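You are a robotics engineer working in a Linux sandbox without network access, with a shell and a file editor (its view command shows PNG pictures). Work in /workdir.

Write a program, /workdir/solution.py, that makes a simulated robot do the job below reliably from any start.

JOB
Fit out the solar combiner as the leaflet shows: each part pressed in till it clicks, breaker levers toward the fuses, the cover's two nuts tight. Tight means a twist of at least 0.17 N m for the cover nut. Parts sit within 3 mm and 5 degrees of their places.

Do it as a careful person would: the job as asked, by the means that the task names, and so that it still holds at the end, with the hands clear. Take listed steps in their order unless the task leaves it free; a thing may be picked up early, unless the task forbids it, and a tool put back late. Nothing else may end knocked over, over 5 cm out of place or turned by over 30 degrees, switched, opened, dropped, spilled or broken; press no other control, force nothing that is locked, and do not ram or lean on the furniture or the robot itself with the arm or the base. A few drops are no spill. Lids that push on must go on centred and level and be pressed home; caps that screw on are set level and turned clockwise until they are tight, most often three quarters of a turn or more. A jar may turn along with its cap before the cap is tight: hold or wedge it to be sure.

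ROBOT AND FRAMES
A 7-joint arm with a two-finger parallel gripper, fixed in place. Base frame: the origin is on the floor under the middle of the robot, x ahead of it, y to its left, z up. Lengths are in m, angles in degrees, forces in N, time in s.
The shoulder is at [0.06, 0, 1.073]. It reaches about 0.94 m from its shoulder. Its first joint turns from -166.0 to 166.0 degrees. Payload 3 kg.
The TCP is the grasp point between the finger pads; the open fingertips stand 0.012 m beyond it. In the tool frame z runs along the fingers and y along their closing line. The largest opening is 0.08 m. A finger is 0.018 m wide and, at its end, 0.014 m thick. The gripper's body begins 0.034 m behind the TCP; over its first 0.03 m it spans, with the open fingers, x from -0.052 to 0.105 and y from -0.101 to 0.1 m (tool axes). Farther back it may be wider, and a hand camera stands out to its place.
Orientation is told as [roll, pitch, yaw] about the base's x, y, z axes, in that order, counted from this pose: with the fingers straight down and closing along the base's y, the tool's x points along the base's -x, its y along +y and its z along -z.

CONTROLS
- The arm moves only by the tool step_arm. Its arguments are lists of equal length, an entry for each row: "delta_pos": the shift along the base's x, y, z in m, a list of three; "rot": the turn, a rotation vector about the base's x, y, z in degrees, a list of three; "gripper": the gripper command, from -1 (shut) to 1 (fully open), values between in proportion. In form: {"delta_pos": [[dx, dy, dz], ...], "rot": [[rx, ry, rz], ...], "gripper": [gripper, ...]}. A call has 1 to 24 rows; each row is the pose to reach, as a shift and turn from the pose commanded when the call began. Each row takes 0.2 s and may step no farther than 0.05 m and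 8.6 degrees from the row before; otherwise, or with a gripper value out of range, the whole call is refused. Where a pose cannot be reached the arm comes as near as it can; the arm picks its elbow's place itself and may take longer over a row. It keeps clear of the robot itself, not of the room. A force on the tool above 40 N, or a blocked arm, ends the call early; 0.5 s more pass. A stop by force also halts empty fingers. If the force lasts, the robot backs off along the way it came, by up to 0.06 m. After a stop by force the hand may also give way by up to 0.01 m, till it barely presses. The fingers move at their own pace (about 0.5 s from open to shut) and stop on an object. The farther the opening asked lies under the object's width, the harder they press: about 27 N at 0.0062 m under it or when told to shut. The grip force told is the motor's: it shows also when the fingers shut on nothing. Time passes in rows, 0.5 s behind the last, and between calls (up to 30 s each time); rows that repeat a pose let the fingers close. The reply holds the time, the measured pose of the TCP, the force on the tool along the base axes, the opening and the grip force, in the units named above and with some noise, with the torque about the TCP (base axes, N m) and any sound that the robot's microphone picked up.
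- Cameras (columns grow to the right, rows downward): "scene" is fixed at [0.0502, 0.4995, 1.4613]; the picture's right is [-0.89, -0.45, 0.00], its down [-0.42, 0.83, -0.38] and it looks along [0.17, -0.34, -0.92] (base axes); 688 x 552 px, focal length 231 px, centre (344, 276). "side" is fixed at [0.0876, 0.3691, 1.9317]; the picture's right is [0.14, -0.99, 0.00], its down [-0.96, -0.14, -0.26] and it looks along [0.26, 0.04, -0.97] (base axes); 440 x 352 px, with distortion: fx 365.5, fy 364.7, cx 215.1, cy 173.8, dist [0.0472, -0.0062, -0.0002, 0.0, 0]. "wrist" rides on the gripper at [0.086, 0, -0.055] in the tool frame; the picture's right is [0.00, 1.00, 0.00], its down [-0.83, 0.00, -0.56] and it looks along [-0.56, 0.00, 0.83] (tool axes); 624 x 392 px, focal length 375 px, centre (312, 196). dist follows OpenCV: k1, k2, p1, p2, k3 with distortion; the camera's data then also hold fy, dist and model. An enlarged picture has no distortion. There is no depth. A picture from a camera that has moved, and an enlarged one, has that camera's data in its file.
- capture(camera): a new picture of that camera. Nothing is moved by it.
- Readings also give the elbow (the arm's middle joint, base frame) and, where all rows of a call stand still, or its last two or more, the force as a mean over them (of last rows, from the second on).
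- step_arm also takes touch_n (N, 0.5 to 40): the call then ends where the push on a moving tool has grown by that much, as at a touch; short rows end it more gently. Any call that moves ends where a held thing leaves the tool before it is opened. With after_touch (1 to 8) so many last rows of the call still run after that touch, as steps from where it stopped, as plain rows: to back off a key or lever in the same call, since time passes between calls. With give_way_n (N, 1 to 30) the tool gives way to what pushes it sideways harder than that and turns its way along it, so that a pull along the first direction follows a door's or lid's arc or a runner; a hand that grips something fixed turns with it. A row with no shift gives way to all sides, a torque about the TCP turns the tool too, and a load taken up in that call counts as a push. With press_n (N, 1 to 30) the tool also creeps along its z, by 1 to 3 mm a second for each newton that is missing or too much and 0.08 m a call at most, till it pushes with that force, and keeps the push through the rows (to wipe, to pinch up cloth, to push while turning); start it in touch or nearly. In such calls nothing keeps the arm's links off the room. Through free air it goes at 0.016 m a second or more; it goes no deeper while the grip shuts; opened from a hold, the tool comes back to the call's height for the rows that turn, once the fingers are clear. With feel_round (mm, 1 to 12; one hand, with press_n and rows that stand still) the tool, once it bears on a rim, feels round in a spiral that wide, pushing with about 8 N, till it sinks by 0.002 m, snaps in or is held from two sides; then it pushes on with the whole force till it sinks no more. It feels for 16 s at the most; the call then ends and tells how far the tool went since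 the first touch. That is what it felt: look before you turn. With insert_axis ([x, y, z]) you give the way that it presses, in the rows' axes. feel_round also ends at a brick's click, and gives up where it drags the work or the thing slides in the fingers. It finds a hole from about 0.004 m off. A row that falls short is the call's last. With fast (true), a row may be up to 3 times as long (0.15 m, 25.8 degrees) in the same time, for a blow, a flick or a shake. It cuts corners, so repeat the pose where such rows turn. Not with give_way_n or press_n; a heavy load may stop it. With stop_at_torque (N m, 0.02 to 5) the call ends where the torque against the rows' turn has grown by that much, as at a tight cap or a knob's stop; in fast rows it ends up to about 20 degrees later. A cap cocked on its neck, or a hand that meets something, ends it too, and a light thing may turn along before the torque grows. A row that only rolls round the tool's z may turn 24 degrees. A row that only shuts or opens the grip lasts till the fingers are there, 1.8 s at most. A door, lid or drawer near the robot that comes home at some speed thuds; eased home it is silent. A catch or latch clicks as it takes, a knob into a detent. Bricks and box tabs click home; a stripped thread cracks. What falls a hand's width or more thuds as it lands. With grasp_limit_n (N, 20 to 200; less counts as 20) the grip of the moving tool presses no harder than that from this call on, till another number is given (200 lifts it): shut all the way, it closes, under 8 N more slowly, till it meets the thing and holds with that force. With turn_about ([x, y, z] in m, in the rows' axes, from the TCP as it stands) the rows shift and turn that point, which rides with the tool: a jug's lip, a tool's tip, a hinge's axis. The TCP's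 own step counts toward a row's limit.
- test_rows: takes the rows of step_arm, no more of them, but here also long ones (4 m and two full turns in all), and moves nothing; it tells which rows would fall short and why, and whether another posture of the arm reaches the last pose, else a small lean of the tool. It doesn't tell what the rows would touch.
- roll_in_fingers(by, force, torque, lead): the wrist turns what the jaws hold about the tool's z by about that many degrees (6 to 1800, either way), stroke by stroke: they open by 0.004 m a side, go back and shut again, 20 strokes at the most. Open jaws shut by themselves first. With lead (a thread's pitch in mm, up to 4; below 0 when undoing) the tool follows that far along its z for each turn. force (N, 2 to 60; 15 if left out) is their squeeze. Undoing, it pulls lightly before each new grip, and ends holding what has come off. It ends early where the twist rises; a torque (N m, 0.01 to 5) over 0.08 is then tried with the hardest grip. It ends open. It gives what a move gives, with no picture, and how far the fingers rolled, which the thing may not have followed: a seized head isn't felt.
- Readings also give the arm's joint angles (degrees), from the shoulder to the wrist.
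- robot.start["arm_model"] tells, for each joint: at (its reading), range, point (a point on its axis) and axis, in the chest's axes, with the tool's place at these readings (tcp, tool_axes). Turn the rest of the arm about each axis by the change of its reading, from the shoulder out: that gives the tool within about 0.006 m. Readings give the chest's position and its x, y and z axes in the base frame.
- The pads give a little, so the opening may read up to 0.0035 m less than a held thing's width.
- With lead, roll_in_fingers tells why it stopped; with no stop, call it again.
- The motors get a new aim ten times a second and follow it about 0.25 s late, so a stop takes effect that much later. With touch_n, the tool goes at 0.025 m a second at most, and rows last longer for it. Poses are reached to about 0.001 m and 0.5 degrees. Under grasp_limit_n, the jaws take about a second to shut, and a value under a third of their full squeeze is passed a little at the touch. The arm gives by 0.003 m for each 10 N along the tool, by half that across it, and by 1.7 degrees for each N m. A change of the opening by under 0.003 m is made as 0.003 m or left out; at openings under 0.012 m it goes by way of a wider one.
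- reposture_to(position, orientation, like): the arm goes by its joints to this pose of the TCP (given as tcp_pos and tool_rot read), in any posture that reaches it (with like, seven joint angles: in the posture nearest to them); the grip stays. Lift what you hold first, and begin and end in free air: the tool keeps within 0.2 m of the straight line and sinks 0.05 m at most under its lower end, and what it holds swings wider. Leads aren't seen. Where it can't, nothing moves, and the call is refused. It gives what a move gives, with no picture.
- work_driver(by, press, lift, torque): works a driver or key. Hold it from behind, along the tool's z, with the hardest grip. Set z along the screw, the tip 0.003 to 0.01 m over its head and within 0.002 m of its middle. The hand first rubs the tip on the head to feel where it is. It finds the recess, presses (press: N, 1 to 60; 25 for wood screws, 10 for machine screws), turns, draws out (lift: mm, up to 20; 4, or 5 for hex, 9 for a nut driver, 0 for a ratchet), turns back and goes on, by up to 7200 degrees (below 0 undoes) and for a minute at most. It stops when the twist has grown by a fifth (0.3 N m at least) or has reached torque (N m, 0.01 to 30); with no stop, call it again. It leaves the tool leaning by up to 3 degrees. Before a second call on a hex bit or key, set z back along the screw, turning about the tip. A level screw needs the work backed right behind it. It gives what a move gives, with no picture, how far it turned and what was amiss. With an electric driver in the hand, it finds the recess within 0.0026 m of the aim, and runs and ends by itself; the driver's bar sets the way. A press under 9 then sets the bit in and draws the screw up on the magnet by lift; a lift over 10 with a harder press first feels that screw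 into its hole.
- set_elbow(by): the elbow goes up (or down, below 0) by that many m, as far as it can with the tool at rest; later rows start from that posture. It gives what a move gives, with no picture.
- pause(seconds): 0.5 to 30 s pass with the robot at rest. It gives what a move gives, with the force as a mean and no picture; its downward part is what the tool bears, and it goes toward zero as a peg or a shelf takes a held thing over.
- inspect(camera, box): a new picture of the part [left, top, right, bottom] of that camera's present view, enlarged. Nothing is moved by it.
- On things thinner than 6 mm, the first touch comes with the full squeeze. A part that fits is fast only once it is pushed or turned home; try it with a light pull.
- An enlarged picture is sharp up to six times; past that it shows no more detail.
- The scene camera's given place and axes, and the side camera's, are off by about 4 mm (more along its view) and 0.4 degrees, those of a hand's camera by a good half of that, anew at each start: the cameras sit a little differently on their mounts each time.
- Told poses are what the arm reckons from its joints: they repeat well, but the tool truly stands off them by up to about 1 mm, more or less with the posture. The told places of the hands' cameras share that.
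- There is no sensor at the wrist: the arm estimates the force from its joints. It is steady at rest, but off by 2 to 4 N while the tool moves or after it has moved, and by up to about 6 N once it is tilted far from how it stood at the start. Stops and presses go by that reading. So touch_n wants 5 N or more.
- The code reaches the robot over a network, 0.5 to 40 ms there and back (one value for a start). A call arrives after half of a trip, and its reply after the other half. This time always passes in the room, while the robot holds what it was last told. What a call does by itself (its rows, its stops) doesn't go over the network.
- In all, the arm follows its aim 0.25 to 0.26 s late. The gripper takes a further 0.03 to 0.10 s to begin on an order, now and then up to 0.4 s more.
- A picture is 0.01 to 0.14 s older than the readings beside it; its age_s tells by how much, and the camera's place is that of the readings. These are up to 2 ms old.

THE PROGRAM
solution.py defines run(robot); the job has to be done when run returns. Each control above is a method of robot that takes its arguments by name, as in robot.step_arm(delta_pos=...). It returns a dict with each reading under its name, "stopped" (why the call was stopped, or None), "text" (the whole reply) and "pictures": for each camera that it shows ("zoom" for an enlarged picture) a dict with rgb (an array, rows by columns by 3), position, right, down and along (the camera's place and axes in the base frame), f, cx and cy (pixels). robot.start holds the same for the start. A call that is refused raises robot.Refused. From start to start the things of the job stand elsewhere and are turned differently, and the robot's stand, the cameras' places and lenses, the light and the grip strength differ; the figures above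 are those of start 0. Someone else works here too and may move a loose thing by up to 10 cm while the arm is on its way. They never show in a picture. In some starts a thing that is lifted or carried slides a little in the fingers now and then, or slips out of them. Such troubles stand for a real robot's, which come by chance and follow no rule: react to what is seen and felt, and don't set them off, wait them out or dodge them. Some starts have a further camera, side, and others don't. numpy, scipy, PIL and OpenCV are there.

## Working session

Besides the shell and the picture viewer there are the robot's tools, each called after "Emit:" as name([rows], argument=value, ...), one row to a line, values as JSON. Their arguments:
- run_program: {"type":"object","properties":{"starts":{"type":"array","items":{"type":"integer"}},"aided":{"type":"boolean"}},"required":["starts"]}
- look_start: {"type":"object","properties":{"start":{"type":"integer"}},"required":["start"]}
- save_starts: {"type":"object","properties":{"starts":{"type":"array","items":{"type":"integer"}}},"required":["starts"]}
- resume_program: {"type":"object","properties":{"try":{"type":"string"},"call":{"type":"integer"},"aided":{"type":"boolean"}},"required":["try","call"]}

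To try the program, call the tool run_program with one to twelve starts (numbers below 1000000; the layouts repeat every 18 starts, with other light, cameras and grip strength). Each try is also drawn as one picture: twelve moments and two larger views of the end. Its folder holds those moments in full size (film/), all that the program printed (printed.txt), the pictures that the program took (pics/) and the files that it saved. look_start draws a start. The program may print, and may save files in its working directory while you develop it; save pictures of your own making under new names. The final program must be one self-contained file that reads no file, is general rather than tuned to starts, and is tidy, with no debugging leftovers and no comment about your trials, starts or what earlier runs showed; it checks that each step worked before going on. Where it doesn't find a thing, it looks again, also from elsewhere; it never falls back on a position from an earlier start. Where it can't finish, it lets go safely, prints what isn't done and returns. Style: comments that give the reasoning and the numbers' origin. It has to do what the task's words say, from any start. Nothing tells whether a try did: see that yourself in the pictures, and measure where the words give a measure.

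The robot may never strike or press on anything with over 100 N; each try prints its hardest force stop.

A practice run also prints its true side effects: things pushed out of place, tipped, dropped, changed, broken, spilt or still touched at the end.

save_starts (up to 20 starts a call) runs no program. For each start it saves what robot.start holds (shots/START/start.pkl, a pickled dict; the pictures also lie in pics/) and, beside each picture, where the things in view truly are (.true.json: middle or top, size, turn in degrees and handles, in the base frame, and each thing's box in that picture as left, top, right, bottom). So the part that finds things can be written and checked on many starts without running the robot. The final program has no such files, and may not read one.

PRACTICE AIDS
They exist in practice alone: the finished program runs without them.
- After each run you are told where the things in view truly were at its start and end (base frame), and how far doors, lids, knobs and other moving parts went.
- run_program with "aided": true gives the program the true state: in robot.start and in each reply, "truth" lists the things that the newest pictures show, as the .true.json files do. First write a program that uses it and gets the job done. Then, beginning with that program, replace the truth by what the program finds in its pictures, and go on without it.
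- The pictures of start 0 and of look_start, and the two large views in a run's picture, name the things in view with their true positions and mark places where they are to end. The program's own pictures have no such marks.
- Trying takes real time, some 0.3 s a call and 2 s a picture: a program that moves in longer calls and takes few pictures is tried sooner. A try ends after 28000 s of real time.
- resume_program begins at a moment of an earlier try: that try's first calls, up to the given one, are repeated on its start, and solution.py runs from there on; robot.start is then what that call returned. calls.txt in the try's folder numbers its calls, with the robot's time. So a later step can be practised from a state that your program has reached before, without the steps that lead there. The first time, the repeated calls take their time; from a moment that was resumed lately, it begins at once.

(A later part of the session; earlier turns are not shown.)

```bash
cd /workdir && sed -n 331,650p src/j_job.py; cat src/k_run.py
```

```text
                raise Trouble(f'the {kind.name} is the other way up')
        tool = backed_off(0)
        if arm.move(tool, 0.005, touch_n=8) and apart(arm.pose, tool)[0] > 2.5 * MM:
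            self.planner.barred.append(tool)
            raise Trouble(f'the fingers met something on the way to the {kind.name}')
        arm.set_opening(0)
        # The pads give, so the opening reads up to 3.5 mm less than the width.
        if not grasp.width - 5 * MM < arm.width < grasp.across + 2 * MM:
            self.planner.barred.append(tool)
            raise Trouble(f'the fingers missed the {kind.name}')
        self.bench.things.remove(thing)
        self.scout.forget()
        self.held, self.grasp, self.taken_from, arm.holding = thing, grasp, tool, True
        lifted = raised(arm.pose, 5 * MM)
        arm.follow([lifted] + arm.line(lifted, lifted @ pose(0.02 * grasp.way), 0.01))
        if self.measure_grip(arm.picture()) < 0.35:
            arm.move(tool, 0.005, touch_n=6)
            self.let_go()
            raise Trouble(f'the {kind.name} does not sit in the fingers as it should')

    def let_go(self):
        """Opens as far as there is room, and leaves upward."""
        arm, thing = self.arm, self.held
        thing.at = self.held_at()
        rated = self.planner.putting(self.grasp, thing.at, self.planner.obstacles(thing))
        self.held = None
        arm.set_opening(rated[1] if rated else arm.width + 6 * MM)
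        arm.rise(0.06)
        return thing

    def set_down(self, goal, planned=True):
        """Puts the held part on the bench; at `goal` if the hand can still do that."""
        arm, planner, kind, grasp = self.arm, self.planner, self.held.kind, self.grasp
        doubt = 0.0  # how far off the part may be after a slide, since depth shows poorly
        for _ in range(3):
            if not planned or grasp.slid and not planner.putting(grasp, raised(goal, 3 * MM), planner.obstacles()):
                goal = planner.lay_down(kind, grasp, goal)
                say('LAYDOWN', round(lean_of(grasp.tool(goal))), brief(goal))  # dev
            doubt = 0.012 if grasp.slid or not planned else doubt
            planned, grasp.slid = True, False
            self.carry(raised(goal, 0.02 + doubt))
            if self.measure_grip(arm.picture()) < GOOD_FIT:
                doubt = 0.012
            if not grasp.slid:
                break
        arm.move(grasp.tool(raised(goal, 8 * MM + doubt)), 0.01)
        arm.move(grasp.tool(raised(goal, -5 * MM - doubt)), 0.002, touch_n=6)
        thing = self.let_go()
        thing.at, thing.placed, thing.propped, thing.view = kind.levelled(goal, TABLE_Z), True, False, None
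        if doubt or apart(thing.at, goal)[1] > 8 or not thing.top_known:  # if it may have tipped over, look at it again
            thing.score, thing.top_known = LIKELY, 'plug' not in kind.name
        if doubt:  # should it come to lie where it was taken from, the same trouble is not to come round again
            planner.barred.append(self.taken_from)
        self.bench.things.append(thing)
        self.place = thing.middle

    def check_slide(self, step, seat):
        """A part that has slid may no longer go in from this grasp."""
        goal = raised(self.bench.box @ seat, step.short)
        if self.grasp.slid and (abs(lean_of(self.grasp.tool(goal))) > step.lean + 2
                                or not self.planner.putting(self.grasp, goal, self.planner.obstacles())):
            raise Trouble(f'the {step.kind.name} has slid too far in the fingers')

    def aim(self, step, seat, above):
        """Measures part and box in one picture and brings the part to just `above` its entry. Returns the seat."""
        arm, bench = self.arm, self.bench
        picture = arm.picture()
        self.measure_grip(picture)
        self.check_slide(step, seat)
        blockers = [(self.held.kind.bulk, self.held_at())] + [(t.kind.bulk, t.at) for t in bench.fitted]
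        box, quality = fit(BOX, bench.box, [picture], BOX_DRIFT, 2.0, bench.box[:3, :3], blockers)
        keep('box', None, bench.box, box)  # dev
        say('box', round(quality, 2), brief(inverse(bench.box) @ box))  # dev
        goal = (box if quality > 0.5 else bench.box) @ seat
        arm.settle(self.grasp.tool(raised(goal, step.entry + above)))
        return goal

    def lower(self, step, seat):
        """Brings the held part into its place, and has it click there if it can be pushed that far from this grasp."""
        arm, clicks = self.arm, step.kind.top and not step.short
        for last in (False, False, True):
            self.aim(step, seat, 5 * MM)
            goal = self.aim(step, seat, 3 * MM)

            def is_in(lenient):
                return arm.clicked or (lenient or not clicks) and self.held_at()[2, 3] - goal[2, 3] < step.inside

            arm.clicked, free = False, arm.load
            arm.move(self.grasp.tool(raised(goal, step.short or -OVERTRAVEL)), 0.002, touch_n=step.push)
            say('down', brief(inverse(goal) @ self.held_at()), arm.clicked)  # dev
            if not is_in(False):  # a small circling finds the opening, and frees a part that is held by friction
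                arm.follow([arm.pose] * 5, press_n=FIRM + 4 if clicks else 10, feel_round=2.5, insert_axis=[0, 0, -1])
                say('FELT', brief(inverse(goal) @ self.held_at()), arm.clicked)  # dev
                arm.relax(free)  # it may leave the hand pressing sideways, to spring against a neighbour when freed
            if is_in(last or self.held_at()[2, 3] < goal[2, 3] + MM):
                return
            arm.rise(step.entry + 0.015)
        raise Trouble(f'the {step.kind.name} does not go into its place')

    def pushing(self, thing):
        """The cost of pushing a part down with the shut fingers, and the hand's pose as it bears on the seated part."""
        at, (point, line), obstacles = thing.at, thing.kind.top, self.planner.obstacles(thing)
        tools = [tool_across(apply(at, point), side * at[:3, :3] @ line) @ shift(z=-FINGERTIP) for side in both(1)]
        costs = [(self.planner.rate([tool], 0, (1,), obstacles) or [np.inf])[0] for tool in tools]
        return min(costs), tools[np.argmin(costs)]

    def push_home(self, thing):
        arm, (_, tool) = self.arm, self.pushing(thing)
        arm.opening = 0.0
        self.scout.go(raised(tool, 0.03))
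        arm.settle(raised(tool, 0.015))
        arm.move(raised(tool, -OVERTRAVEL), 0.002, touch_n=FIRM + 4)
        height = arm.pose[2, 3] - tool[2, 3]  # dev
        arm.move(raised(tool, 0.05), 0.015)
        say('PUSHED', round(height / MM, 1), arm.clicked)  # dev

    def tighten(self):
        """Runs the held nut down its stud, and twists it tight."""
        arm = self.arm
        arm.holding = False

        def twist_met(by, force, torque):
            reply = arm.note(arm.call('roll_in_fingers', by=by, force=force, torque=torque, lead=NUT_PITCH))
            if arm.width < self.grasp.width / 2:
                raise Trouble('the nut has come off its stud')
            arm.set_opening(self.grasp.width + 11 * MM)
            # The strokes may leave the last joint at its end, and the next ones would then wring the whole arm.
            back = NUT_WRIST - arm.joints[6]
            arm.follow([arm.pose @ turn('z', angle) for angle in np.linspace(0, back, 2 + int(abs(back) / 8))[1:]])
            arm.raise_elbow()
            return 'torque asked' in (reply['stopped'] or '')

        for count in range(6):  # 800 degrees fit into the minute that a call may last; the stud takes six turns
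            # A light grip may slip on a tight nut unnoticed, so the hardest grip has the last word.
            if (twist_met(800, 15, NUT_TORQUES[1]) or count > 1) and any(twist_met(90, 60, t) for t in NUT_TORQUES):
                return
        raise Trouble('the nut does not get tight')

    def insert(self, step, planned):
        bench = self.bench

        def wrist_off(seat):
            joints = self.arm.chain.solve(self.grasp.tool(bench.box @ seat))
            return np.inf if joints is None else abs(joints[6] - NUT_WRIST)

        seat = min(step.seats, key=wrist_off if step.kind.round else lambda seat: apart(bench.box @ seat, planned)[1])
        self.check_slide(step, seat)
        self.carry(raised(bench.box @ seat, step.entry + 0.025))
        self.lower(step, seat)
        if step.kind.round:
            self.tighten()
        bench.fitted.append(self.held)
        thing = self.held
        try:
            self.let_go()
        finally:
            thing.at = bench.box @ seat

    def secure(self, thing):
        """Makes sure that a part which has a catch has clicked. If it will not, it counts as loose again."""
        for _ in range(2):
            if thing.kind.top and not self.arm.clicked:
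                self.push_home(thing)
        self.arm.picture()  # dev
        keep('left', thing.kind, thing.at, thing.at)  # dev
        say('left', miss(thing.kind, thing.at))  # dev
        if thing.kind.top and not self.arm.clicked:
            self.lost = self.bench.fitted.pop()
            raise Trouble(f'the {thing.kind.name} does not click')

    def reseat(self):
        """A pop tells that a catch has let go. Pushes the fitted parts home, the nearest first, till one clicks."""
        arm = self.arm
        if arm.popped is None:
            return
        things = sorted(self.bench.fitted, key=lambda thing: np.linalg.norm((thing.middle - arm.popped)[:2]))
        arm.clicked, arm.popped = False, None
        for thing in things:
            if thing.kind.top and not arm.clicked and self.pushing(thing)[0] < np.inf:
                say('RESEAT', thing.kind.name)  # dev
                self.push_home(thing)

    # ---- the order of work

    def handle(self, thing, step, avoiding=None):
        """Makes one move with a part. Returns whether it is now fitted, or None if it cannot be moved."""
        if not thing.top_known:  # it first has to come out into the open
            avoiding = avoiding or []
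        move = self.planner.next_move(thing, step, avoiding)
        if move is None:
            say('NOPLAN', thing.kind.name)  # dev
            snap(thing, step)  # dev
            return None
        grasp, goal, seated = move
        say('move', thing.kind.name, round(lean_of(grasp.tool(thing.at))), round(lean_of(grasp.tool(goal))), round(grasp.width / MM), seated, 'from', (apply(inverse(self.bench.box), thing.middle) / MM).round().tolist())  # dev
        self.pick(thing, grasp)
        if seated:
            self.insert(step, goal)
        else:
            self.set_down(goal)
        return seated

    def put_aside(self, thing, steps):
        """Moves a part to where it can still be taken when its turn comes. Returns whether it did."""
        turn_at = [step.kind for step in steps].index(thing.kind)
        coming = [(step.kind.bulk, self.bench.box @ step.seats[0]) for step in steps[:turn_at + 1]]
        thing = self.scout.examine(thing)
        return bool(thing) and self.handle(thing, steps[turn_at], coming) is not None

    def nudge(self, thing):
        """Pushes a thing that cannot be taken where it lies. Returns whether there was a way to."""
        arm, push = self.arm, self.planner.shove(thing)
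        if push is None:
            return False
        tool, on_top, way, self.lost = push
        say('NUDGE', thing.kind.name, (apply(inverse(self.bench.box), [thing.middle, self.lost.middle]) / MM).round().tolist(), on_top, round(lean_of(tool)), round(apart(thing.at, self.lost.at)[1]))  # dev
        self.planner.barred.append(tool)
        self.planner.pushed.append((thing.middle, heading(way)))
        arm.opening = 0.0
        self.scout.go(raised(tool, 0.04))
        self.bench.things.remove(thing)
        self.scout.forget()
        arm.move(raised(tool, -8 * MM * on_top), 0.003, touch_n=8)
        start = raised(arm.pose, -3 * MM * on_top)  # after a touch it barely presses; 3 mm give 10 N to drag with
        arm.follow([start] + arm.line(start, pose(way) @ start, 0.004), touch_n=24 if on_top else 12)
        arm.move(pose(-3 * MM * way / np.linalg.norm(way) * (not on_top)) @ arm.pose)
        self.recover()
        return True

    def make_room(self, steps):
        """Takes loose parts away from the box that lie in it, or that the next part would shut in."""
        coming = [(steps[0].kind.bulk, self.bench.box @ steps[0].seats[0])]
        later = {step.kind for step in steps[1:]}
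        for thing in list(self.bench.things):
            if thing not in self.bench.things or thing.kind not in later or not self.bench.near(thing.at, coming):
                continue
            if self.bench.in_box(thing.middle):
                if thing.kind is not steps[0].kind and not self.put_aside(thing, steps) and thing.sure:
                    self.nudge(thing)
                continue
            then = self.planner.effort(thing, coming)
            if then > 2.5 and then > self.planner.effort(thing) + 1:
                say('ROOM', thing.kind.name, round(then, 1))  # dev
                self.put_aside(thing, steps)

    def advance(self, steps):
        """Fits the first of these parts, or else clears a neighbour out of its way."""
        step, stuck = steps[0], []
        self.make_room(steps)
        for thing in self.scout.candidates(step, self.place):
            for _ in range(5):  # to fetch it, to turn it over in two moves, and to fit it
                seated = self.handle(thing, step)
                if seated or not thing.sure:
                    return
                if seated is None:
                    break
            if self.bench.in_box(thing.middle) and self.nudge(thing):  # each further part would hem it in more
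                return
            stuck.append(thing)
        if not stuck:
            place = self.bench.box[:3, 3] if self.place is None else self.place
            if self.scout.track_down(step.kind, place) is not None:
                return
            raise Trouble(f'no {step.kind.name} is to be seen')
        kinds, thing = {step.kind for step in steps}, stuck[-1]
        gaps = {other: gap(other.kind.bulk, other.at, step.kind.bulk, thing.at) for other in self.bench.things}
        for other in sorted(gaps, key=gaps.get)[:4]:
            if (other not in stuck and not other.placed and other.kind in kinds and gaps[other] < 0.1
                    and self.put_aside(other, steps)):
                return
        if thing in self.bench.things and self.nudge(thing):
            return
        raise Trouble(f'the {step.kind.name} cannot be reached')

    def withdraw(self):
        """Puts back what is still held and gets the hand clear."""
        arm = self.arm
        if self.held and arm.holding:
            self.scout.rise(0.02)
            self.set_down(self.held.at, planned=False)
            return
        if self.held:
            self.held.at = self.held_at()
            self.lost, self.held = self.held, None
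            say('LOST at', (apply(inverse(self.bench.box), self.held_at()[:3, 3]) / MM).round().tolist())  # dev
        arm.set_opening(arm.width + 6 * MM)
        if arm.pose[2, 3] < TABLE_Z + 0.2:
            self.scout.rise(0.07)

    def recover(self):
        """Gets the hand clear, and looks at where the trouble was."""
        self.withdraw()
        if self.lost:
            lost, self.lost = self.lost, None
            found = self.scout.track_down(lost.kind, lost.middle)
            self.place = lost.middle if found is None else found
        elif self.place is not None:
            self.scout.glance(self.place)

    def do(self, steps):
        """Fits the first of these parts, in as many moves and tries as is reasonable."""
        self.bench.things = [t for t in self.bench.things if self.bench.is_loose(t.kind)]
        self.place, troubles, shaken = None, [], False
        while len(troubles) < 8:
            try:
                if shaken:
                    shaken = False
                    self.recover()
                for _ in range(5):
                    if len(self.bench.fitted) + len(steps) > len(STEPS):
                        return self.secure(self.bench.fitted[-1])
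                    self.reseat()
                    self.advance(steps)
                raise Trouble(f'the {steps[0].kind.name} does not come to lie as needed')
            except Trouble as trouble:
                say('TROUBLE', trouble)  # dev
                print(f'Part {len(STEPS) - len(steps) + 1} ({steps[0].kind.name}): {trouble}.')
                troubles.append(trouble)
                shaken = True
        raise troubles[-1]


def run(robot):
    job, stop = Job(robot), None
    try:
        job.scout.begin(robot.start)
        while len(job.bench.fitted) < len(STEPS):
            job.do(STEPS[len(job.bench.fitted):])
    except Trouble as trouble:
        stop = trouble
    try:
        job.withdraw()
    except Trouble as trouble:
        print(f'The hand could not be got clear: {trouble}.')
    if stop:
        left = STEPS[len(job.bench.fitted) if job.bench else 0:]
        print(f'Stopped, as {stop}. Not done: {", ".join(step.kind.name for step in left)}.')
    else:
        print('The combiner is fitted out.')
```

```bash
cd /workdir && cat t35.py src/x_dev.py; ls runs/043_start121; ls runs/043_start121/pics | tail -5; cat fp.py
```

```text
from sn import *
for a in sys.argv[1:]:
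    run,i=a.split(':'); B,PL,th,st=from_snap(run,int(i)); t0=time.time()
    mv=PL.next_move(th,st); t1=time.time()
    if mv: print(a,loc(B,th),'MOVE',round(lean_of(mv[0].tool(th.at))),round(mv[0].width/MM),round(t1-t0)); continue
    r=PL.shove(th)
    if not r: print(a,loc(B,th),'NONE',round(t1-t0),round(time.time()-t1)); continue
    f,top,way,then=r; inv=inverse(B.box)
    print(a,loc(B,th),'->',loc(B,then)[2],round(apart(th.at,then.at)[1]),'eff',round(PL.effort(th,at=then.at),1),'top' if top else 'side',(apply(inv,f[:3,3])/MM).round().tolist(),round(wrap(tool_yaw(f)-heading(B.box[:,0]))),round(lean_of(f)),round(t1-t0),round(time.time()-t1),flush=True)


# ---- development wrapper (not in the final program)
import pickle, time
class Rec:
    def __init__(s, robot):
        s.r=robot; s.start=robot.start; s.Refused=robot.Refused; s.pics=[]; s.n=0; s.f=open('trace.txt','w'); s.truth=robot.start.get('truth'); s.last=robot.start
    def __getattr__(s,name):
        def call(**k):
            r=getattr(s.r,name)(**k); s.n+=1
            if r.get('truth'): s.truth=r['truth']
            if r.get('pictures') and name in('capture','inspect'):
                p=dict(next(iter(r['pictures'].values()))); p['rgb']=cv2.imencode('.jpg',p['rgb'],[cv2.IMWRITE_JPEG_QUALITY,96,cv2.IMWRITE_JPEG_SAMPLING_FACTOR,cv2.IMWRITE_JPEG_SAMPLING_FACTOR_444])[1]
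                p.update(call=s.n,truth=r.get('truth'),tcp_pos=s.last['tcp_pos'],tool_rot=s.last['tool_rot'],width=s.last['width'],camera=k.get('camera'))
                s.pics.append(p); s.f.write(f'[{s.n}] {name} pic {len(s.pics)-1}\n')
            elif 'tcp_pos' in r:
                s.last=r
                o={a:b for a,b in k.items() if a not in('delta_pos','rot','gripper')}
                extra=[l for l in r['text'].split('\n') if l.split(':')[0] not in ('t','tcp_pos','tool_rot','ft_force','moment','width','grip_force','joint angles','elbow','chest position','chest axes',"joints allow a turn about the tool's z of")]
                d=(len(k['delta_pos']),np.round(np.array(k['delta_pos'][-1])*1000,1).tolist()) if 'delta_pos' in k else ''
                s.f.write(f"[{s.n}] t{r['t']} {name.replace('step_arm','')} {d} {o or ''} z{r['tcp_pos'][2]} F{r['ft_force']} M{r['moment']} w{r['width']} g{r['grip_force']} {[e for e in extra if not e.startswith('mean force')] or ''} || p{r['tcp_pos']} r{r['tool_rot']} j{np.round(r['joint angles']).astype(int).tolist()}\n")
            else: s.f.write(f"[{s.n}] {name} {r.get('text')}\n")
            s.f.flush(); return r
        return call
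    def say(s,*a): s.f.write('## '+' '.join(str(x) for x in a)+'\n'); s.f.flush()
    def save(s,**k): pickle.dump(dict(pics=s.pics,fits=FITS,snaps=SNAPS,**k),open('log.pkl','wb'))

REC=None
NM={'blue string fuse':'blue fuse','yellow string fuse':'yellow fuse','circuit breaker':'breaker','red surge plug':'red plug','green surge plug':'green plug'}
def say(*a):
    if REC: REC.say(*a)
def brief(p): return str((p[:3,3]*1000).round(1).tolist())+str(Rotation.from_matrix(p[:3,:3]).as_rotvec(degrees=True).round(1).tolist())
def miss(kind,at):
    T=[t for t in (REC.truth or []) if NM.get(t['name'],t['name'])==kind.name]
    if not T: return ''
    c=apply(at,kind.bulk.middle); t=min(T,key=lambda t:np.linalg.norm(c-t['centre']))
    return 'true-est '+str(((np.array(t['centre'])-c)@REC.job.bench.box[:3,:3]*1000).round(1).tolist())+f" z {t['centre'][2]} tilt {t.get('tilt')}"
SNAPS=[]
def snap(thing,step):
    j=REC.job; B=j.bench; row=lambda t:(t.kind.name,t.at.copy(),t.score)
    SNAPS.append(dict(thing=B.things.index(thing),step=STEPS.index(step),things=[row(t) for t in B.things],fitted=[row(t) for t in B.fitted],leaflet=B.leaflet,ground=list(j.planner.ground)))
FITS=[]
def keep(what,kind,before,after):
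    if REC: FITS.append(dict(what=what,kind=kind and kind.name,before=before,after=after,pic=len(REC.pics)-1))
calls.txt
film
film.png
log.pkl
pics
printed.txt
solution.py
trace.txt
647_wrist.png
650_wrist.json
650_wrist.png
654_wrist.json
654_wrist.png
# fp.py RUN:PIC ... : overlay of the last logged fit at each picture (green after, magenta before); plain picture if none
import sys
from fv import *
ims=[];C={}
for a in sys.argv[1:]:
    r,i=a.split(':'); full=i.endswith('f'); i=int(i.rstrip('f')); r=r if '_' in r else '028_start'+r
    D=C.get(r) or C.setdefault(r,loadrun(r)); fs=[f for f in D['fits'] if f['pic']==i and f['what']!='box']
    if fs and not full: f=fs[-1]; im=overlay(fitpic(D,f),KINDS[f['kind']].shape,[f['after'],f['before']],(520,330))
    else: im=cv2.resize((255*(D['pics'][i]['rgb'][...,::-1]/255)**.7).astype(np.uint8),(520,330))
    cv2.putText(im,a,(5,20),0,.6,(0,255,255),2); ims.append(im)
sheet(ims)
```

```bash
cd /workdir && cat sn.py; python3 fp.py 043_start121:141f 043_start121:144f 043_start121:147f 043_start121:150f; N=30 W=170 sh tf.sh 043_start121 12;  N=30 W=170 sh tf.sh 043_start121 13; grep -n "nut" src/d_models.py
```

```text
# helpers: rebuild the bench from a snap
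from t4 import *
def from_snap(run,i):
    D=loadrun(run); S=D['snaps'][i]; s=int(run.split('start')[1])
    B=Bench(D['box']); B.leaflet=S['leaflet']
    B.things=[Thing(KINDS[n],at,sc) for n,at,sc in S['things']]; B.fitted=[Thing(KINDS[n],at,sc) for n,at,sc in S['fitted']]
    B.things=[t for t in B.things if t is B.things[S["thing"]] or t.score>CONFIRMED or not t.kind.holds or B.lacking(t.kind)>0 or setattr(t,"at",shift(9,9)) or 1]
    PL=Planner(Chain(start(s%18)),B); PL.ground=S['ground']
    return B,PL,B.things[S['thing']],STEPS[S['step']]
def loc(B,t): return (t.kind.name,round(float(t.score),2),(apply(inverse(B.box),t.middle)/MM).round().tolist())
p ===== 12 clear cover 564
p115 examined clear cover [((0.77),'te [-3.6,0.1,-0.3] z 0.787 tilt 0')]
p115 move clear cover 0 0 30 True from [260,80,84]
p120 left te [-1.3,-0.5,0.4] z 0.814 tilt 0
p ===== 13 cover nut 578
p121 examined cover nut [((0.63),'te [-1.1,-0.5,0.2] z 0.752 tilt 0')]
p121 move cover nut 11 10 22 False from [-73,192,12]
p125 examined cover nut [((0.79),'te [-1.3,-0.6,0.2] z 0.752 tilt 0')]
p125 move cover nut 0 0 22 True from [245,-54,12]
p131 examined cover nut [((0.69),'te [-1.2,0.3,0.2] z 0.752 tilt 0')]
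p131 NOPLAN cover nut
p132 examined cover nut [((0.81),'te [-1,-1,0.2] z 0.752 tilt 0')]
p132 move cover nut -36 -35 22 False from [54,-147,12]
p135 move cover nut 0 0 22 True from [245,-85,12]
p140 left te [-0.8,0.2,-0.9] z 0.852 tilt 0
93:        if self.round and abs(at[2, 2]) < 0.99:  # any side of a nut may count as its back, any of a fuse as its top
147:def _nut():
150:    return Kind('cover nut', shape, ('dark', 12, (0, 0, 15)), [(UPRIGHT, 0), (UPSIDE_DOWN, 0), (ON_BACK, 360)], holds)
179:                                      _fuse('blue'), _fuse('yellow'), _breaker(), _nut(), _comb())}
207:         + [Step('cover nut', (x, 0, 101), 10, 12, push=7, spins=range(0, 360, 30), lean=2) for x in POSTS])
```

View /workdir/v/p.png

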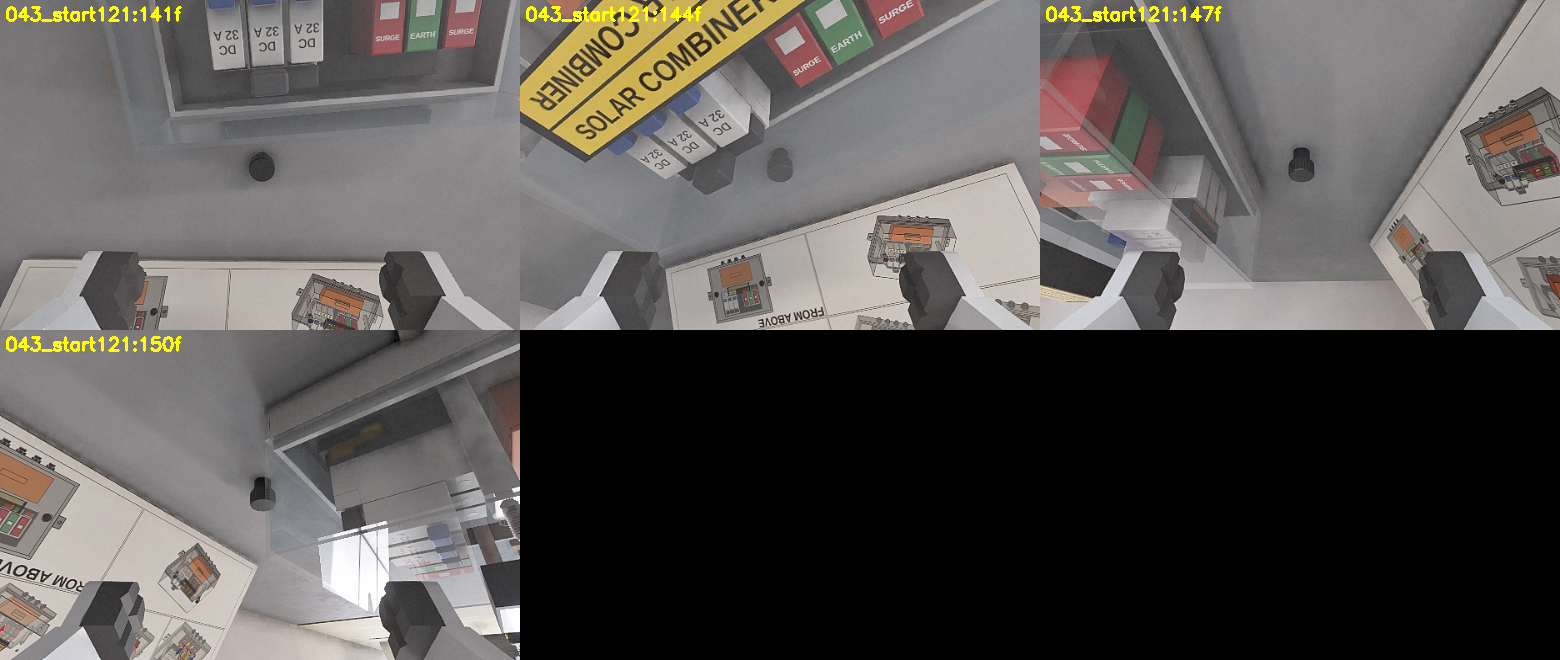

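```bash
cd /workdir && awk '/^## =====/{f=($3==13)} f' runs/043_start121/trace.txt | cut -c1-210 | sed -n 1,60p; python3 t35.py 043_start121:1 043_start121:2; grep -n "BOX_HALF\s*=\|BENCH_X\s*=\|BENCH_Y\s*=\|BENCH_X, BENCH_Y\|POSTS =" src/*.py
```

```text
## ===== 13 cover nut 578
[472] t728.9  (15, [42.1, 137.0, 5.0])  z0.9201 F[0.1, 1.1, -1.1] M[-0.16, -0.27, 0.04] w0.0799 g0.0  || p[0.5405, 0.5709, 0.9201] r[-0.1, -0.3, 49.8] j[61, 46, -16, 74, 13, 62, -6]
[473] capture pic 121
## examined cover nut [(np.float64(0.63), 'true-est [-1.1, -0.5, 0.2] z 0.752 tilt 0')]
## move cover nut 11 10 22 False from [-73.0, 192.0, 12.0]
[474] t735.4  (20, [31.8, 40.9, -70.7])  z0.8487 F[0.3, 2.2, -0.7] M[-0.35, -0.09, 0.04] w0.0439 g0.0  || p[0.5723, 0.6119, 0.8487] r[0.1, 8.8, -170.7] j[48, 59, 5, 61, -13, 54, -132]
[475] t737.0  (5, [4.7, 6.1, -14.2])  z0.835 F[-0.5, 0.5, 0.7] M[-0.02, -0.01, 0.07] w0.0439 g0.0  || p[0.5775, 0.6185, 0.835] r[-0.2, 9.8, -150.0] j[44, 61, 10, 61, -16, 50, -152]
[476] capture pic 122
## hover (np.float64(0.79), '[-0.4, 0.4, -0.1][-0.7, 1.1, -0.0]', 'true-est [-0.6, -0.7, 0.3] z 0.752 tilt 0')
## two views 0.69 0.33
[477] t741.2  (16, [5.0, 3.3, -75.3]) {'touch_n': 8} z0.7591 F[0.1, 0.9, 0.6] M[-0.12, -0.02, 0.18] w0.0439 g0.1  || p[0.5822, 0.6212, 0.7591] r[0.3, 10.0, -150.0] j[47, 72, 7, 52, -14, 48, -153]
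[478] t742.1  (1, [0.0, 0.0, 0.0])  z0.7589 F[0.1, 0.9, 0.6] M[-0.12, -0.01, 0.18] w0.0209 g29.3  || p[0.5822, 0.6211, 0.7589] r[0.3, 10.0, -150.0] j[47, 72, 7, 52, -14, 48, -153]
[479] t743.2  (3, [-1.6, -0.8, 24.9])  z0.7849 F[0.6, 0.2, -0.8] M[-0.02, 0.03, 0.02] w0.0209 g28.9  || p[0.5807, 0.6203, 0.7849] r[0.3, 10.0, -150.0] j[46, 68, 8, 56, -14, 48, -153]
[480] capture pic 123
## grip 0.66 0.66  [0.0, 0.3, -0.0][1.3, -2.2, 0.0] true-est [-0.1, 0.5, 1.2] z 0.778 tilt 0
[481] t747.8  (17, [53.1, -398.2, -4.9])  z0.7793 F[-0.8, 0.7, -1.4] M[-0.15, -0.15, 0.1] w0.0209 g28.8  || p[0.6338, 0.2222, 0.7793] r[0.0, 7.8, 169.8] j[23, 36, -2, 116, -8, 21, -141]
[482] capture pic 124
## grip 0.59 0.59  [-0.4, 0.0, 0.2][-0.3, 0.8, 0.0] true-est [-0.4, 0.5, 0.6] z 0.772 tilt 2
[483] t748.7  (1, [-0.6, 0.1, 0.5])  z0.7802 F[-0.4, 0.4, -1.6] M[-0.02, -0.12, 0.09] w0.0209 g29.1  || p[0.634, 0.2228, 0.7802] r[0.2, 10.5, 170.3] j[26, 36, -4, 117, -10, 18, -139]
[484] t751.9  (19, [-0.8, -0.5, -37.4]) {'touch_n': 6} z0.7592 F[-0.4, 0.5, 1.0] M[-0.06, 0.05, 0.07] w0.0209 g29.0 ["stopped in row 14: the force on the tool changed by as much as was asked; the commanded pose
[485] t752.9  (1, [0.0, 0.0, 0.0])  z0.7592 F[-0.3, 1.1, -0.4] M[-0.16, 0.06, 0.06] w0.0317 g0.1  || p[0.6323, 0.2223, 0.7592] r[0.3, 10.9, 169.9] j[27, 39, -6, 117, -9, 15, -138]
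[486] t754.2  (4, [0.0, 0.0, 60.0])  z0.8187 F[-0.9, -0.6, -0.9] M[0.04, -0.1, -0.01] w0.0317 g0.1  || p[0.6326, 0.2214, 0.8187] r[0.3, 10.9, 169.9] j[26, 31, -5, 119, -10, 21, -139]
[487] t758.8  (20, [7.5, 3.4, 103.3])  z0.9227 F[0.5, 2.2, -0.1] M[-0.28, -0.05, -0.05] w0.0799 g0.1  || p[0.6405, 0.2255, 0.9227] r[-0.3, 22.3, 41.6] j[48, 39, -31, 88, 11, 79, -27]
[488] t760.1  (4, [0.8, -0.2, 9.7])  z0.9315 F[0.3, 2.1, -2.1] M[-0.23, -0.17, 0.01] w0.0799 g0.1  || p[0.6408, 0.2253, 0.9315] r[0.1, 24.1, 21.3] j[46, 41, -34, 83, 19, 86, -12]
[489] capture pic 125
## examined cover nut [(np.float64(0.79), 'true-est [-1.3, -0.6, 0.2] z 0.752 tilt 0')]
## move cover nut 0 0 22 True from [245.0, -54.0, 12.0]
[490] t765.7  (20, [-6.5, -2.8, -96.6])  z0.8355 F[0.7, 0.7, -1.4] M[-0.07, -0.01, 0.2] w0.0439 g0.0  || p[0.6344, 0.2224, 0.8355] r[0.2, -0.2, 139.7] j[30, 31, -9, 112, 8, 37, -124]
[491] capture pic 126
## hover (np.float64(0.74), '[-0.4, -0.4, 0.1][-1.4, -0.7, 0.0]', 'true-est [-0.7, -0.3, 0.1] z 0.752 tilt 0')
## two views 0.68 0.36
[492] t769.7  (16, [-0.6, 0.3, -75.5]) {'touch_n': 8} z0.76 F[0.3, 1.5, -1.2] M[-0.2, -0.08, 0.25] w0.0439 g0.0  || p[0.6339, 0.2229, 0.76] r[0.1, 0.1, 140.0] j[29, 41, -8, 110, 10, 30, -125]
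[493] t771.1  (1, [0.0, 0.0, 0.0])  z0.76 F[0.2, 1.6, -0.9] M[-0.22, -0.1, 0.22] w0.0209 g29.0  || p[0.6342, 0.2228, 0.76] r[0.1, 0.1, 140.0] j[29, 41, -8, 110, 10, 30, -125]
[494] t772.4  (4, [-0.0, 0.0, 25.0])  z0.7848 F[0.4, 0.0, -1.2] M[-0.14, -0.08, -0.1] w0.0209 g29.2  || p[0.6339, 0.2227, 0.7848] r[0.1, 0.1, 140.1] j[30, 37, -8, 111, 9, 32, -125]
[495] capture pic 127
## grip 0.74 0.74  [0.1, 0.0, 0.2][0.0, -2.2, 0.0] true-est [0.2, 0.3, 0.1] z 0.777 tilt 0
[496] t776.0  (20, [-206.8, 284.4, 111.0])  z0.8956 F[1.7, 2.0, -0.1] M[-0.12, 0.07, 0.03] w0.0 g22.3 ['heard: thud', 'stopped in row 13: the held thing left the tool; the commanded pose is now the measured one
## TROUBLE the part slipped out of the fingers
## LOST at [-4.0, 148.0, 136.0]
[497] t776.9  (1, [0.0, 0.0, 0.0])  z0.8955 F[1.7, 2.2, 0.0] M[-0.12, 0.04, 0.04] w0.0061 g0.0  || p[0.6019, 0.5415, 0.8955] r[-0.1, -2.4, 164.9] j[45, 53, -1, 64, 3, 65, -122]
[498] t778.5  (5, [0.0, 0.0, 70.0])  z0.9656 F[0.5, 2.1, -0.7] M[-0.17, -0.01, -0.11] w0.0061 g0.0  || p[0.6021, 0.5412, 0.9656] r[-0.1, -2.4, 164.9] j[45, 49, 0, 60, 2, 72, -121]
[499] t783.5  (20, [-29.7, -28.5, 10.4])  z0.9758 F[0.8, 1.5, -0.9] M[-0.22, 0.02, 0.07] w0.0799 g0.0  || p[0.5728, 0.5124, 0.9758] r[0.1, 12.1, 44.9] j[56, 50, -19, 58, 14, 87, -6]
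[500] capture pic 128
[501] t786.9  (14, [-0.4, 58.1, 0.2])  z0.9765 F[0.6, -1.4, -1.5] M[0.26, -0.13, 0.01] w0.0799 g0.2  || p[0.5722, 0.571, 0.9765] r[-0.4, 12.0, -44.9] j[61, 51, -27, 60, 34, 76, 78]
[502] capture pic 129
[503] t791.6  (20, [2.7, -84.4, -0.4])  z0.9758 F[-0.3, 0.8, -2.4] M[-0.26, -0.23, 0.14] w0.0799 g0.1  || p[0.5749, 0.4863, 0.9758] r[0.2, 6.0, 93.4] j[56, 37, -15, 79, 5, 69, -52]
[504] t793.6  (7, [55.3, 26.5, 0.2])  z0.9761 F[-0.5, 0.9, -1.5] M[-0.35, 0.0, 0.02] w0.0799 g0.2  || p[0.6304, 0.5124, 0.9761] r[0.2, 11.7, 135.3] j[52, 48, -12, 62, -3, 71, -91]
[505] capture pic 130
[506] t798.0  (16, [-9.2, -31.4, -46.9])  z0.929 F[-1.3, 0.8, -1.0] M[-0.14, -0.17, 0.26] w0.0799 g0.1  || p[0.621, 0.4812, 0.929] r[-0.2, 12.2, 40.5] j[50, 56, -19, 52, 15, 86, -5]
[507] capture pic 131
## examined cover nut [(np.float64(0.69), 'true-est [-1.2, 0.3, 0.2] z 0.752 tilt 0')]
## NOPLAN cover nut
[508] t802.8  (9, [-182.1, -185.0, 3.4])  z0.9324 F[0.2, 1.5, -0.8] M[-0.27, -0.08, 0.16] w0.0799 g0.0  || p[0.4381, 0.296, 0.9324] r[0.3, 23.9, 38.1] j[63, 14, -26, 121, 6, 70, -5]
[509] capture pic 132
## examined cover nut [(np.float64(0.81), 'true-est [-1.0, -1.0, 0.2] z 0.752 tilt 0')]
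## move cover nut -36 -35 22 False from [54.0, -147.0, 12.0]
[510] t808.3  (11, [-16.9, -25.0, -97.6])  z0.8345 F[0.2, -0.5, -0.9] M[0.07, 0.02, 0.12] w0.0439 g0.1  || p[0.4216, 0.2714, 0.8345] r[0.1, -34.7, 59.9] j[46, 12, -6, 144, 128, 15, -144]
[511] capture pic 133
## hover (np.float64(0.65), '[-0.5, 0.4, 0.4][-1.5, 1.5, 0.0]', 'true-est [-0.3, -1.4, -0.2] z 0.752 tilt 0')
## two views 0.63 0.38
043_start121:1 ('cover nut', 0.69, [56.0, 148.0, 12.0]) NONE 2 17
043_start121:2 ('cover nut', 0.72, [56.0, 148.0, 12.0]) NONE 2 18
src/d_models.py:12:POSTS = (-103.0, 103.0)
src/d_models.py:14:BOX_HALF = np.array([124, 101]) * MM
src/h_bench.py:6:BENCH_X, BENCH_Y = both(610), (-280, 450)
```

```bash
cd /workdir && cat src/h_bench.py
```

```text
# ---------------------------------------------------------------- what is where

# The bench in the box's frame (mm), a little generously; a wall stands past its right end and its rear.
BENCH_X, BENCH_Y = both(610), (-280, 450)
WALLS = Shape([block((620, 700), both(900), (0, 900)), block(both(900), (450, 530), (0, 900))], solid_edges=False)
# A score is the share of a thing's edges that the pictures bear out. Shade and glare may take away nearly half.
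GONE, LIKELY, CLEAR, SURE = 0.15, 0.35, 0.54, 0.62
CONFIRMED = 0.45  # the score that a part needs in a close picture before it is taken
WHOLE = 0.85  # the share of its edges from which on a thing counts as fully in view


def belies_guard(picture, at, blockers):
    """Whether a picture shows the guard the other way up. Its outline would be the same, but not its handle."""
    sight = picture.eye - at[:3, 3]
    facing = sight @ at[:3, 2] / np.linalg.norm(sight)
    shown = at if facing > 0 else at @ shift(z=GUARD_TOP * MM) @ turn('y', 180)
    if abs(facing) < 0.5 or picture.share_seen(GUARD_HANDLE, shown, blockers) < 0.7:
        return False
    return (fit(GUARD_HANDLE, shown, [picture], (1,) * 6, 2.0, blockers=blockers)[1] > 0.3) != (facing > 0)


class Thing:
    """A loose thing. `score` tells how well the pictures bore it out."""

    def __init__(self, kind, at, score):
        self.kind, self.at, self.score = kind, at, score
        self.top_known = 'plug' not in kind.name  # a plug's outline is the same either way up
        self.placed = False  # whether the robot put it there
        self.propped = False  # whether it was found to lie on something other than the bench or the board
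        self.view = None  # the last close picture of it
        self.trusted = False  # whether it has ever shown clearly; deep shade may hide it later

    @property
    def sure(self):
        return self.score > (CONFIRMED if self.placed or self.propped else SURE)

    @property
    def middle(self):
        return apply(self.at, self.kind.shape.middle)


class Bench:
    """The box, the leaflet, the loose things and the parts already fitted."""

    def __init__(self, box):
        self.box, self.leaflet = box, None
        self.things, self.fitted = [], []

    def is_loose(self, kind):
        return not kind.holds or any(step.kind is kind for step in STEPS[len(self.fitted):])

    def fixtures(self):
        return [(BOX, self.box)] + ([(LEAFLET, self.leaflet)] if self.leaflet is not None else [])

    def obstacles(self, besides=None):
        others = [(t.kind.bulk, t.at) for t in self.things + self.fitted if t is not besides]
        return self.fixtures() + [(WALLS, self.box)] + others

    def blockers(self, besides=None):
        """What may hide something. The board is too low for that, and the fuses lie on it."""
        return self.fixtures() + [(t.kind.shape, t.at) for t in self.things + self.fitted
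                                  if t is not besides and t.kind.name != 'fuse board']

    def near(self, at, shapes, within=0.2):
        return [(shape, where) for shape, where in shapes
                if np.linalg.norm(apply(where, shape.middle) - at[:3, 3]) < shape.radius + within]

    def in_box(self, point):
        return (np.abs(apply(inverse(self.box), point)[:2]) < BOX_HALF + 2 * MM).all()

    def on_bench(self, point):
        x, y, _ = apply(inverse(self.box), point) / MM
        return BENCH_X[0] < x < BENCH_X[1] and BENCH_Y[0] < y < BENCH_Y[1]

    def floor_at(self, point, kind):
        """The height of what a thing would lie on there, or None off the bench and in the box."""
        if self.in_box(point) or not self.on_bench(point):
            return None
        for board in [t for t in self.things if t.kind.name == 'fuse board' and kind.shape.radius < 0.05]:
            if (np.abs(apply(inverse(board.at), point)[:2]) < board.kind.shape.high[:2]).all():
                return TABLE_Z + BOARD_TOP * MM
        return TABLE_Z

    def measure(self, kind, at, pictures, besides=None, reach=3.0, freedom=ON_BENCH, least=0.55, credit=0.0):
        """Fits a thing in the pictures that show most of it. Returns its pose and score, or None if none shows `least`.

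        credit: how far its colour is taken for granted, since glare may blot it out.
        """
        blockers = self.near(at, self.blockers(besides))
        shares = [p.share_seen(kind.shape, at, blockers) for p in pictures]
        if max(shares) < (WHOLE if kind.name == 'fuse board' else least):  # its ribs look like its ends
            return None
        pictures = [p for p, share in zip(pictures, shares) if share >= min(least, 0.55)]
        found, quality = fit(kind.shape, at, pictures, freedom, reach, blockers=blockers)
        at = kind.unspun(found, at)
        if kind.name == 'fuse guard' and all(belies_guard(p, at, blockers) for p in pictures):
            return at, 0.0
        colour = max(float(p.colour_match(kind.shape, at, blockers=blockers)[0]) for p in pictures)
        # Print and glare take up some of every colour. A part of an outline is easier to match than the whole.
        return at, quality * np.clip(colour / 0.65, credit, 1.0) * min(1.0, max(shares) + 1 - WHOLE)

    def remeasure(self, thing, pictures, least=0.55, credit=0.0):
        kind = thing.kind
        at = thing.at if thing.propped else kind.levelled(thing.at, self.floor_at(thing.middle, kind) or TABLE_Z)
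        return self.measure(kind, at, pictures, thing, least=least, credit=credit)

    def lies_otherwise(self, thing, picture):
        """Checks from two sides that a thing lies as high, level and upright as was thought. If not, corrects that."""
        kind, pictures, sight = thing.kind, [thing.view, picture], thing.view.eye - thing.middle
        usual = self.remeasure(thing, pictures)
        if usual is None or usual[1] > 0.7:
            return False
        starts = [pose(sight / sight[2] * up * MM) @ thing.at for up in (-8, 0, 8, 16)]
        finds = []
        for at, score in filter(None, [self.measure(kind, at, pictures, thing, 3.0, TUMBLED) for at in starts]):
            change = np.abs(apply(at - usual[0], kind.shape.corners)[:, 2]).max()
            if lowest(kind.shape, at) > -3 * MM and change > 3 * MM and score > usual[1] + 0.1:
                finds.append((at, score))
        if kind.round:  # from one side, a nut looks much the same whichever way it lies
            floor = TABLE_Z + lowest(kind.shape, usual[0])
            for rest, period in kind.rests:
                others = [kind.resting(rest, (*apply(at, kind.shape.middle)[:2], floor), yaw)
                          for at in (starts[1:2] if period else starts[:3]) for yaw in range(0, period or 1, 30)]
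                finds += filter(None, [self.measure(kind, at, pictures, thing) for at in others
                                       if at[:3, 2] @ thing.at[:3, 2] < 0.8])
        at, score = max(finds, key=lambda found: found[1], default=usual)
        say('two views', round(usual[1], 2), round(score, 2))  # dev
        if score <= max(CONFIRMED, usual[1]):
            return False
        thing.at, thing.score, thing.propped = at, score, True
        return True

    def explain(self, sign, picture, pixel, pictures):
        """The thing that best explains a patch of colour, or None. Each kind's usual way of lying is tried first."""
        kinds = [kind for kind in KINDS.values() if kind.sign == sign and self.is_loose(kind)]
        ways = [(k, kind, *rest) for kind in kinds for k, rest in enumerate(kind.rests)]
        best = None
        for _, kind, rest, period in sorted(ways, key=lambda way: way[0]):
            sign_z = apply(kind.resting(rest, (0, 0, 0), 0), kind.sign_at)[2]
            floor = self.floor_at(picture.point_at(pixel, TABLE_Z + sign_z), kind)
            if floor is None:
                continue
            spot = picture.point_at(pixel, floor + sign_z)
            step = min(12.0, np.degrees(5 * MM / kind.shape.radius))  # the ends are then 2.5 mm off at most
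            poses = [kind.resting(rest, (0, 0, 0), yaw) for yaw in np.arange(0, period or 1, step)]
            poses = [pose(spot - apply(at, kind.sign_at)) @ at for at in poses]
            for at in picture.likeliest(kind.shape, poses, np.clip(sign[1], 12 * MM, 30 * MM), sign[0]):
                found = self.measure(kind, at, pictures, reach=2.0)
                if found and (best is None or found[1] > best.score):
                    best = Thing(kind, *found)
            if best and best.score > SURE:
                break
        return best

    def search(self, sign, picture, pictures):
        """Explains one picture's patches of a colour. Doubtful finds from other pictures are tried afresh."""
        known = [t for t in self.things if t.sure and (t.kind.sign == sign or t.kind.name != 'fuse board')]
        known = self.fixtures() + [(t.kind.shape, t.at) for t in known + self.fitted]
        tried, pixels = [], picture.patches(*sign, known)
        while len(tried) < 20:
            pixels = [p for p in pixels if all(np.abs(p - other).max() > 4 for other in tried)]
            if not pixels:
                break
            tried.append(pixels[0])
            thing = self.explain(sign, picture, pixels[0], pictures)
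            if thing and thing.score > LIKELY:
                self.add(thing)
                known.append((thing.kind.shape, thing.at))
                pixels = picture.patches(*sign, known)  # the rest of the patch may be a neighbour of the same colour

    def blobs(self, kind, pictures, place):
        """Points near a place at which all these views show a kind's colour, where nothing known has it."""
        across, up = np.arange(-0.15, 0.15, 0.004), TABLE_Z + np.arange(0.004, 0.16, 0.004)
        grid = np.stack(np.meshgrid(place[0] + across, place[1] + across, up), -1).reshape(len(across), -1, 3)
        inside = self.fixtures() + [(t.kind.shape, t.at) for t in self.fitted]
        loose = [(t.kind.shape, t.at) for t in self.things if t.sure and t.kind.name != 'fuse board']
        votes = 0
        for p in pictures:
            _, height, _ = p.spread_out(*kind.glint, p.outside(inside, kind.glint[0]) * p.outside(loose))
            pixels = p.project(grid)
            votes = votes + np.sqrt(p.sample(pixels, height).clip(0) / 2) * p.shows(pixels) / len(pictures)
        grid, votes, found = grid.reshape(-1, 3), votes.ravel(), []
        for thing in self.fitted:
            if thing.kind.bulk is not thing.kind.shape:  # nothing falls through the clear cover
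                votes = votes * (thing.kind.bulk.distance(apply(inverse(thing.at), grid)) > 0)
        while votes.max() > 0.3 and len(found) < 5:
            found.append(grid[votes.argmax()])
            votes = votes * (np.linalg.norm((grid - found[-1]) * (1, 1, 0.4), axis=1) > 0.012 + kind.glint[1])
        return found

    def leads(self, kind, pictures):
        """Places on the bench at which one of these pictures shows a kind's colour that nothing known explains."""
        known = [(t.kind.shape, t.at) for t in self.things + self.fitted if t.sure and t.kind.name != 'fuse board']
        points = [p.point_at(pixel, TABLE_Z + kind.view_height)
                  for p in pictures for pixel in p.patches(*kind.sign, self.fixtures() + known)[:3]]
        return [point for point in points if self.on_bench(point)]

    def finds_near(self, kind, poses, span, picture, pictures, freedom):
        """The fits to a thing that one picture shows within `span` of one of these poses, where it can lie."""
        fits = [self.measure(kind, at, pictures, reach=4.5, freedom=freedom)
                for at in picture.likeliest(kind.shape, poses, span, kind.sign[0])[:2]]
        return [thing for thing in (Thing(kind, *found) for found in fits if found) if self.can_lie(thing)]

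    def can_lie(self, thing):
        """A thing is not inside another, and it rests on something; the leaflet is too steep for that."""
        taken = self.fixtures() + [(t.kind.bulk, t.at) for t in self.fitted]
        taken += [(t.kind.shape, t.at) for t in self.things if t.sure]
        inside = min(shape.distance(apply(inverse(at), [thing.middle]))[0] for shape, at in taken)
        under = [gap(thing.kind.bulk, thing.at, *other) for other in self.obstacles() if other[0] is not LEAFLET]
        return min(inside, thing.middle[2] - TABLE_Z) > 3 * MM and min(lowest(thing.kind.bulk, thing.at), *under) < 0.01

    def hunt(self, kind, pictures, spots):
        """Searches several views for a thing that lies in any way on anything, with its colour at one of the spots."""
        step, finds = min(12.0, np.degrees(6 * MM / kind.shape.radius)), []
        # On the fitted cover colour is no guide, as what lies under it shows through; so all of its top is searched.
        tops = [apply(t.at, np.array([x, y, COVER_TOP]) * MM) for t in self.fitted if t.kind.name == 'clear cover'
                for x in range(-100, 101, 40) for y in range(-80, 81, 40)]
        for spot, (rest, period), picture in itertools.product(tops, kind.rests, pictures):
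            poses = [kind.resting(rest, spot, yaw) for yaw in np.arange(0, period or 1, 2 * step)]
            finds += self.finds_near(kind, poses, 22 * MM, picture, pictures, ON_BENCH)
        for tilts, spot in itertools.product(kind.tumbles(), spots):
            if any(t.score > SURE - 0.04 for t in finds):  # parts of it are mostly hidden or in deep shade
                break
            blockers = self.near(pose(spot), self.blockers())
            around = spot + np.array(list(itertools.product(both(6 * MM), both(6 * MM), [5 * MM])))
            picture = max(pictures, key=lambda p: p.unblocked(around, blockers).mean() + p.scale(spot) * 1e-5)
            for tilt, period in tilts:
                yaws = np.arange(0, period or 1, step)
                poses = [pose(spot) @ turn('z', yaw) @ tilt @ pose(-kind.glint_at) for yaw in yaws]
                finds += self.finds_near(kind, poses, max(12 * MM, kind.sign[1] / 2), picture, pictures, TUMBLED)
        return max(finds, key=lambda t: t.score, default=None)

    def lacking(self, kind):
        """How many more parts of a kind there have to be than have been fitted or have shown clearly."""
        return ([step.kind for step in STEPS[len(self.fitted):]].count(kind)
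                - sum(t.kind is kind and t.score > CLEAR for t in self.things))

    def update(self, pictures):
        """Colour by colour: checks the known things against whole pictures, then looks for what else they show."""
        for sign in dict.fromkeys(kind.sign for kind in KINDS.values() if self.is_loose(kind)):
            doubtful = []
            for thing in [t for t in self.things if t.kind.sign == sign]:
                found = self.remeasure(thing, pictures, WHOLE)
                if found:
                    thing.trusted |= thing.score > CLEAR
                    thing.at, thing.score = found[0] if found[1] > CONFIRMED else thing.at, found[1]
                    if not thing.sure:  # it may have been moved, or be something else
                        self.things.remove(thing)
                        doubtful.append(thing)
            for picture in pictures:
                self.search(sign, picture, pictures)
            for thing in doubtful:
                if thing.score > (GONE if thing.trusted else LIKELY):
                    self.add(thing)
        # Where all parts of a kind are accounted for, a faint further one is a shadow.
        self.things = [t for t in self.things if t.score > CONFIRMED or not t.kind.holds or self.lacking(t.kind) > 0]

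    def add(self, thing):
        """Takes a new find in, unless its place is taken. Dark finds are often shadows, so they give way to all."""
        def overlaps(shape, at):
            return gap(thing.kind.bulk, thing.at, shape, at) < -5 * MM

        there = [t for t in self.things if overlaps(t.kind.bulk, t.at)]
        rivals = [t for t in there if t.kind.sign == thing.kind.sign]
        if thing.kind.sign[0] == 'dark' and there != rivals or any(overlaps(*f) for f in self.fixtures()):
            return
        if all(t.score < thing.score for t in rivals):
            self.things = [t for t in self.things if t not in rivals] + [thing]
```

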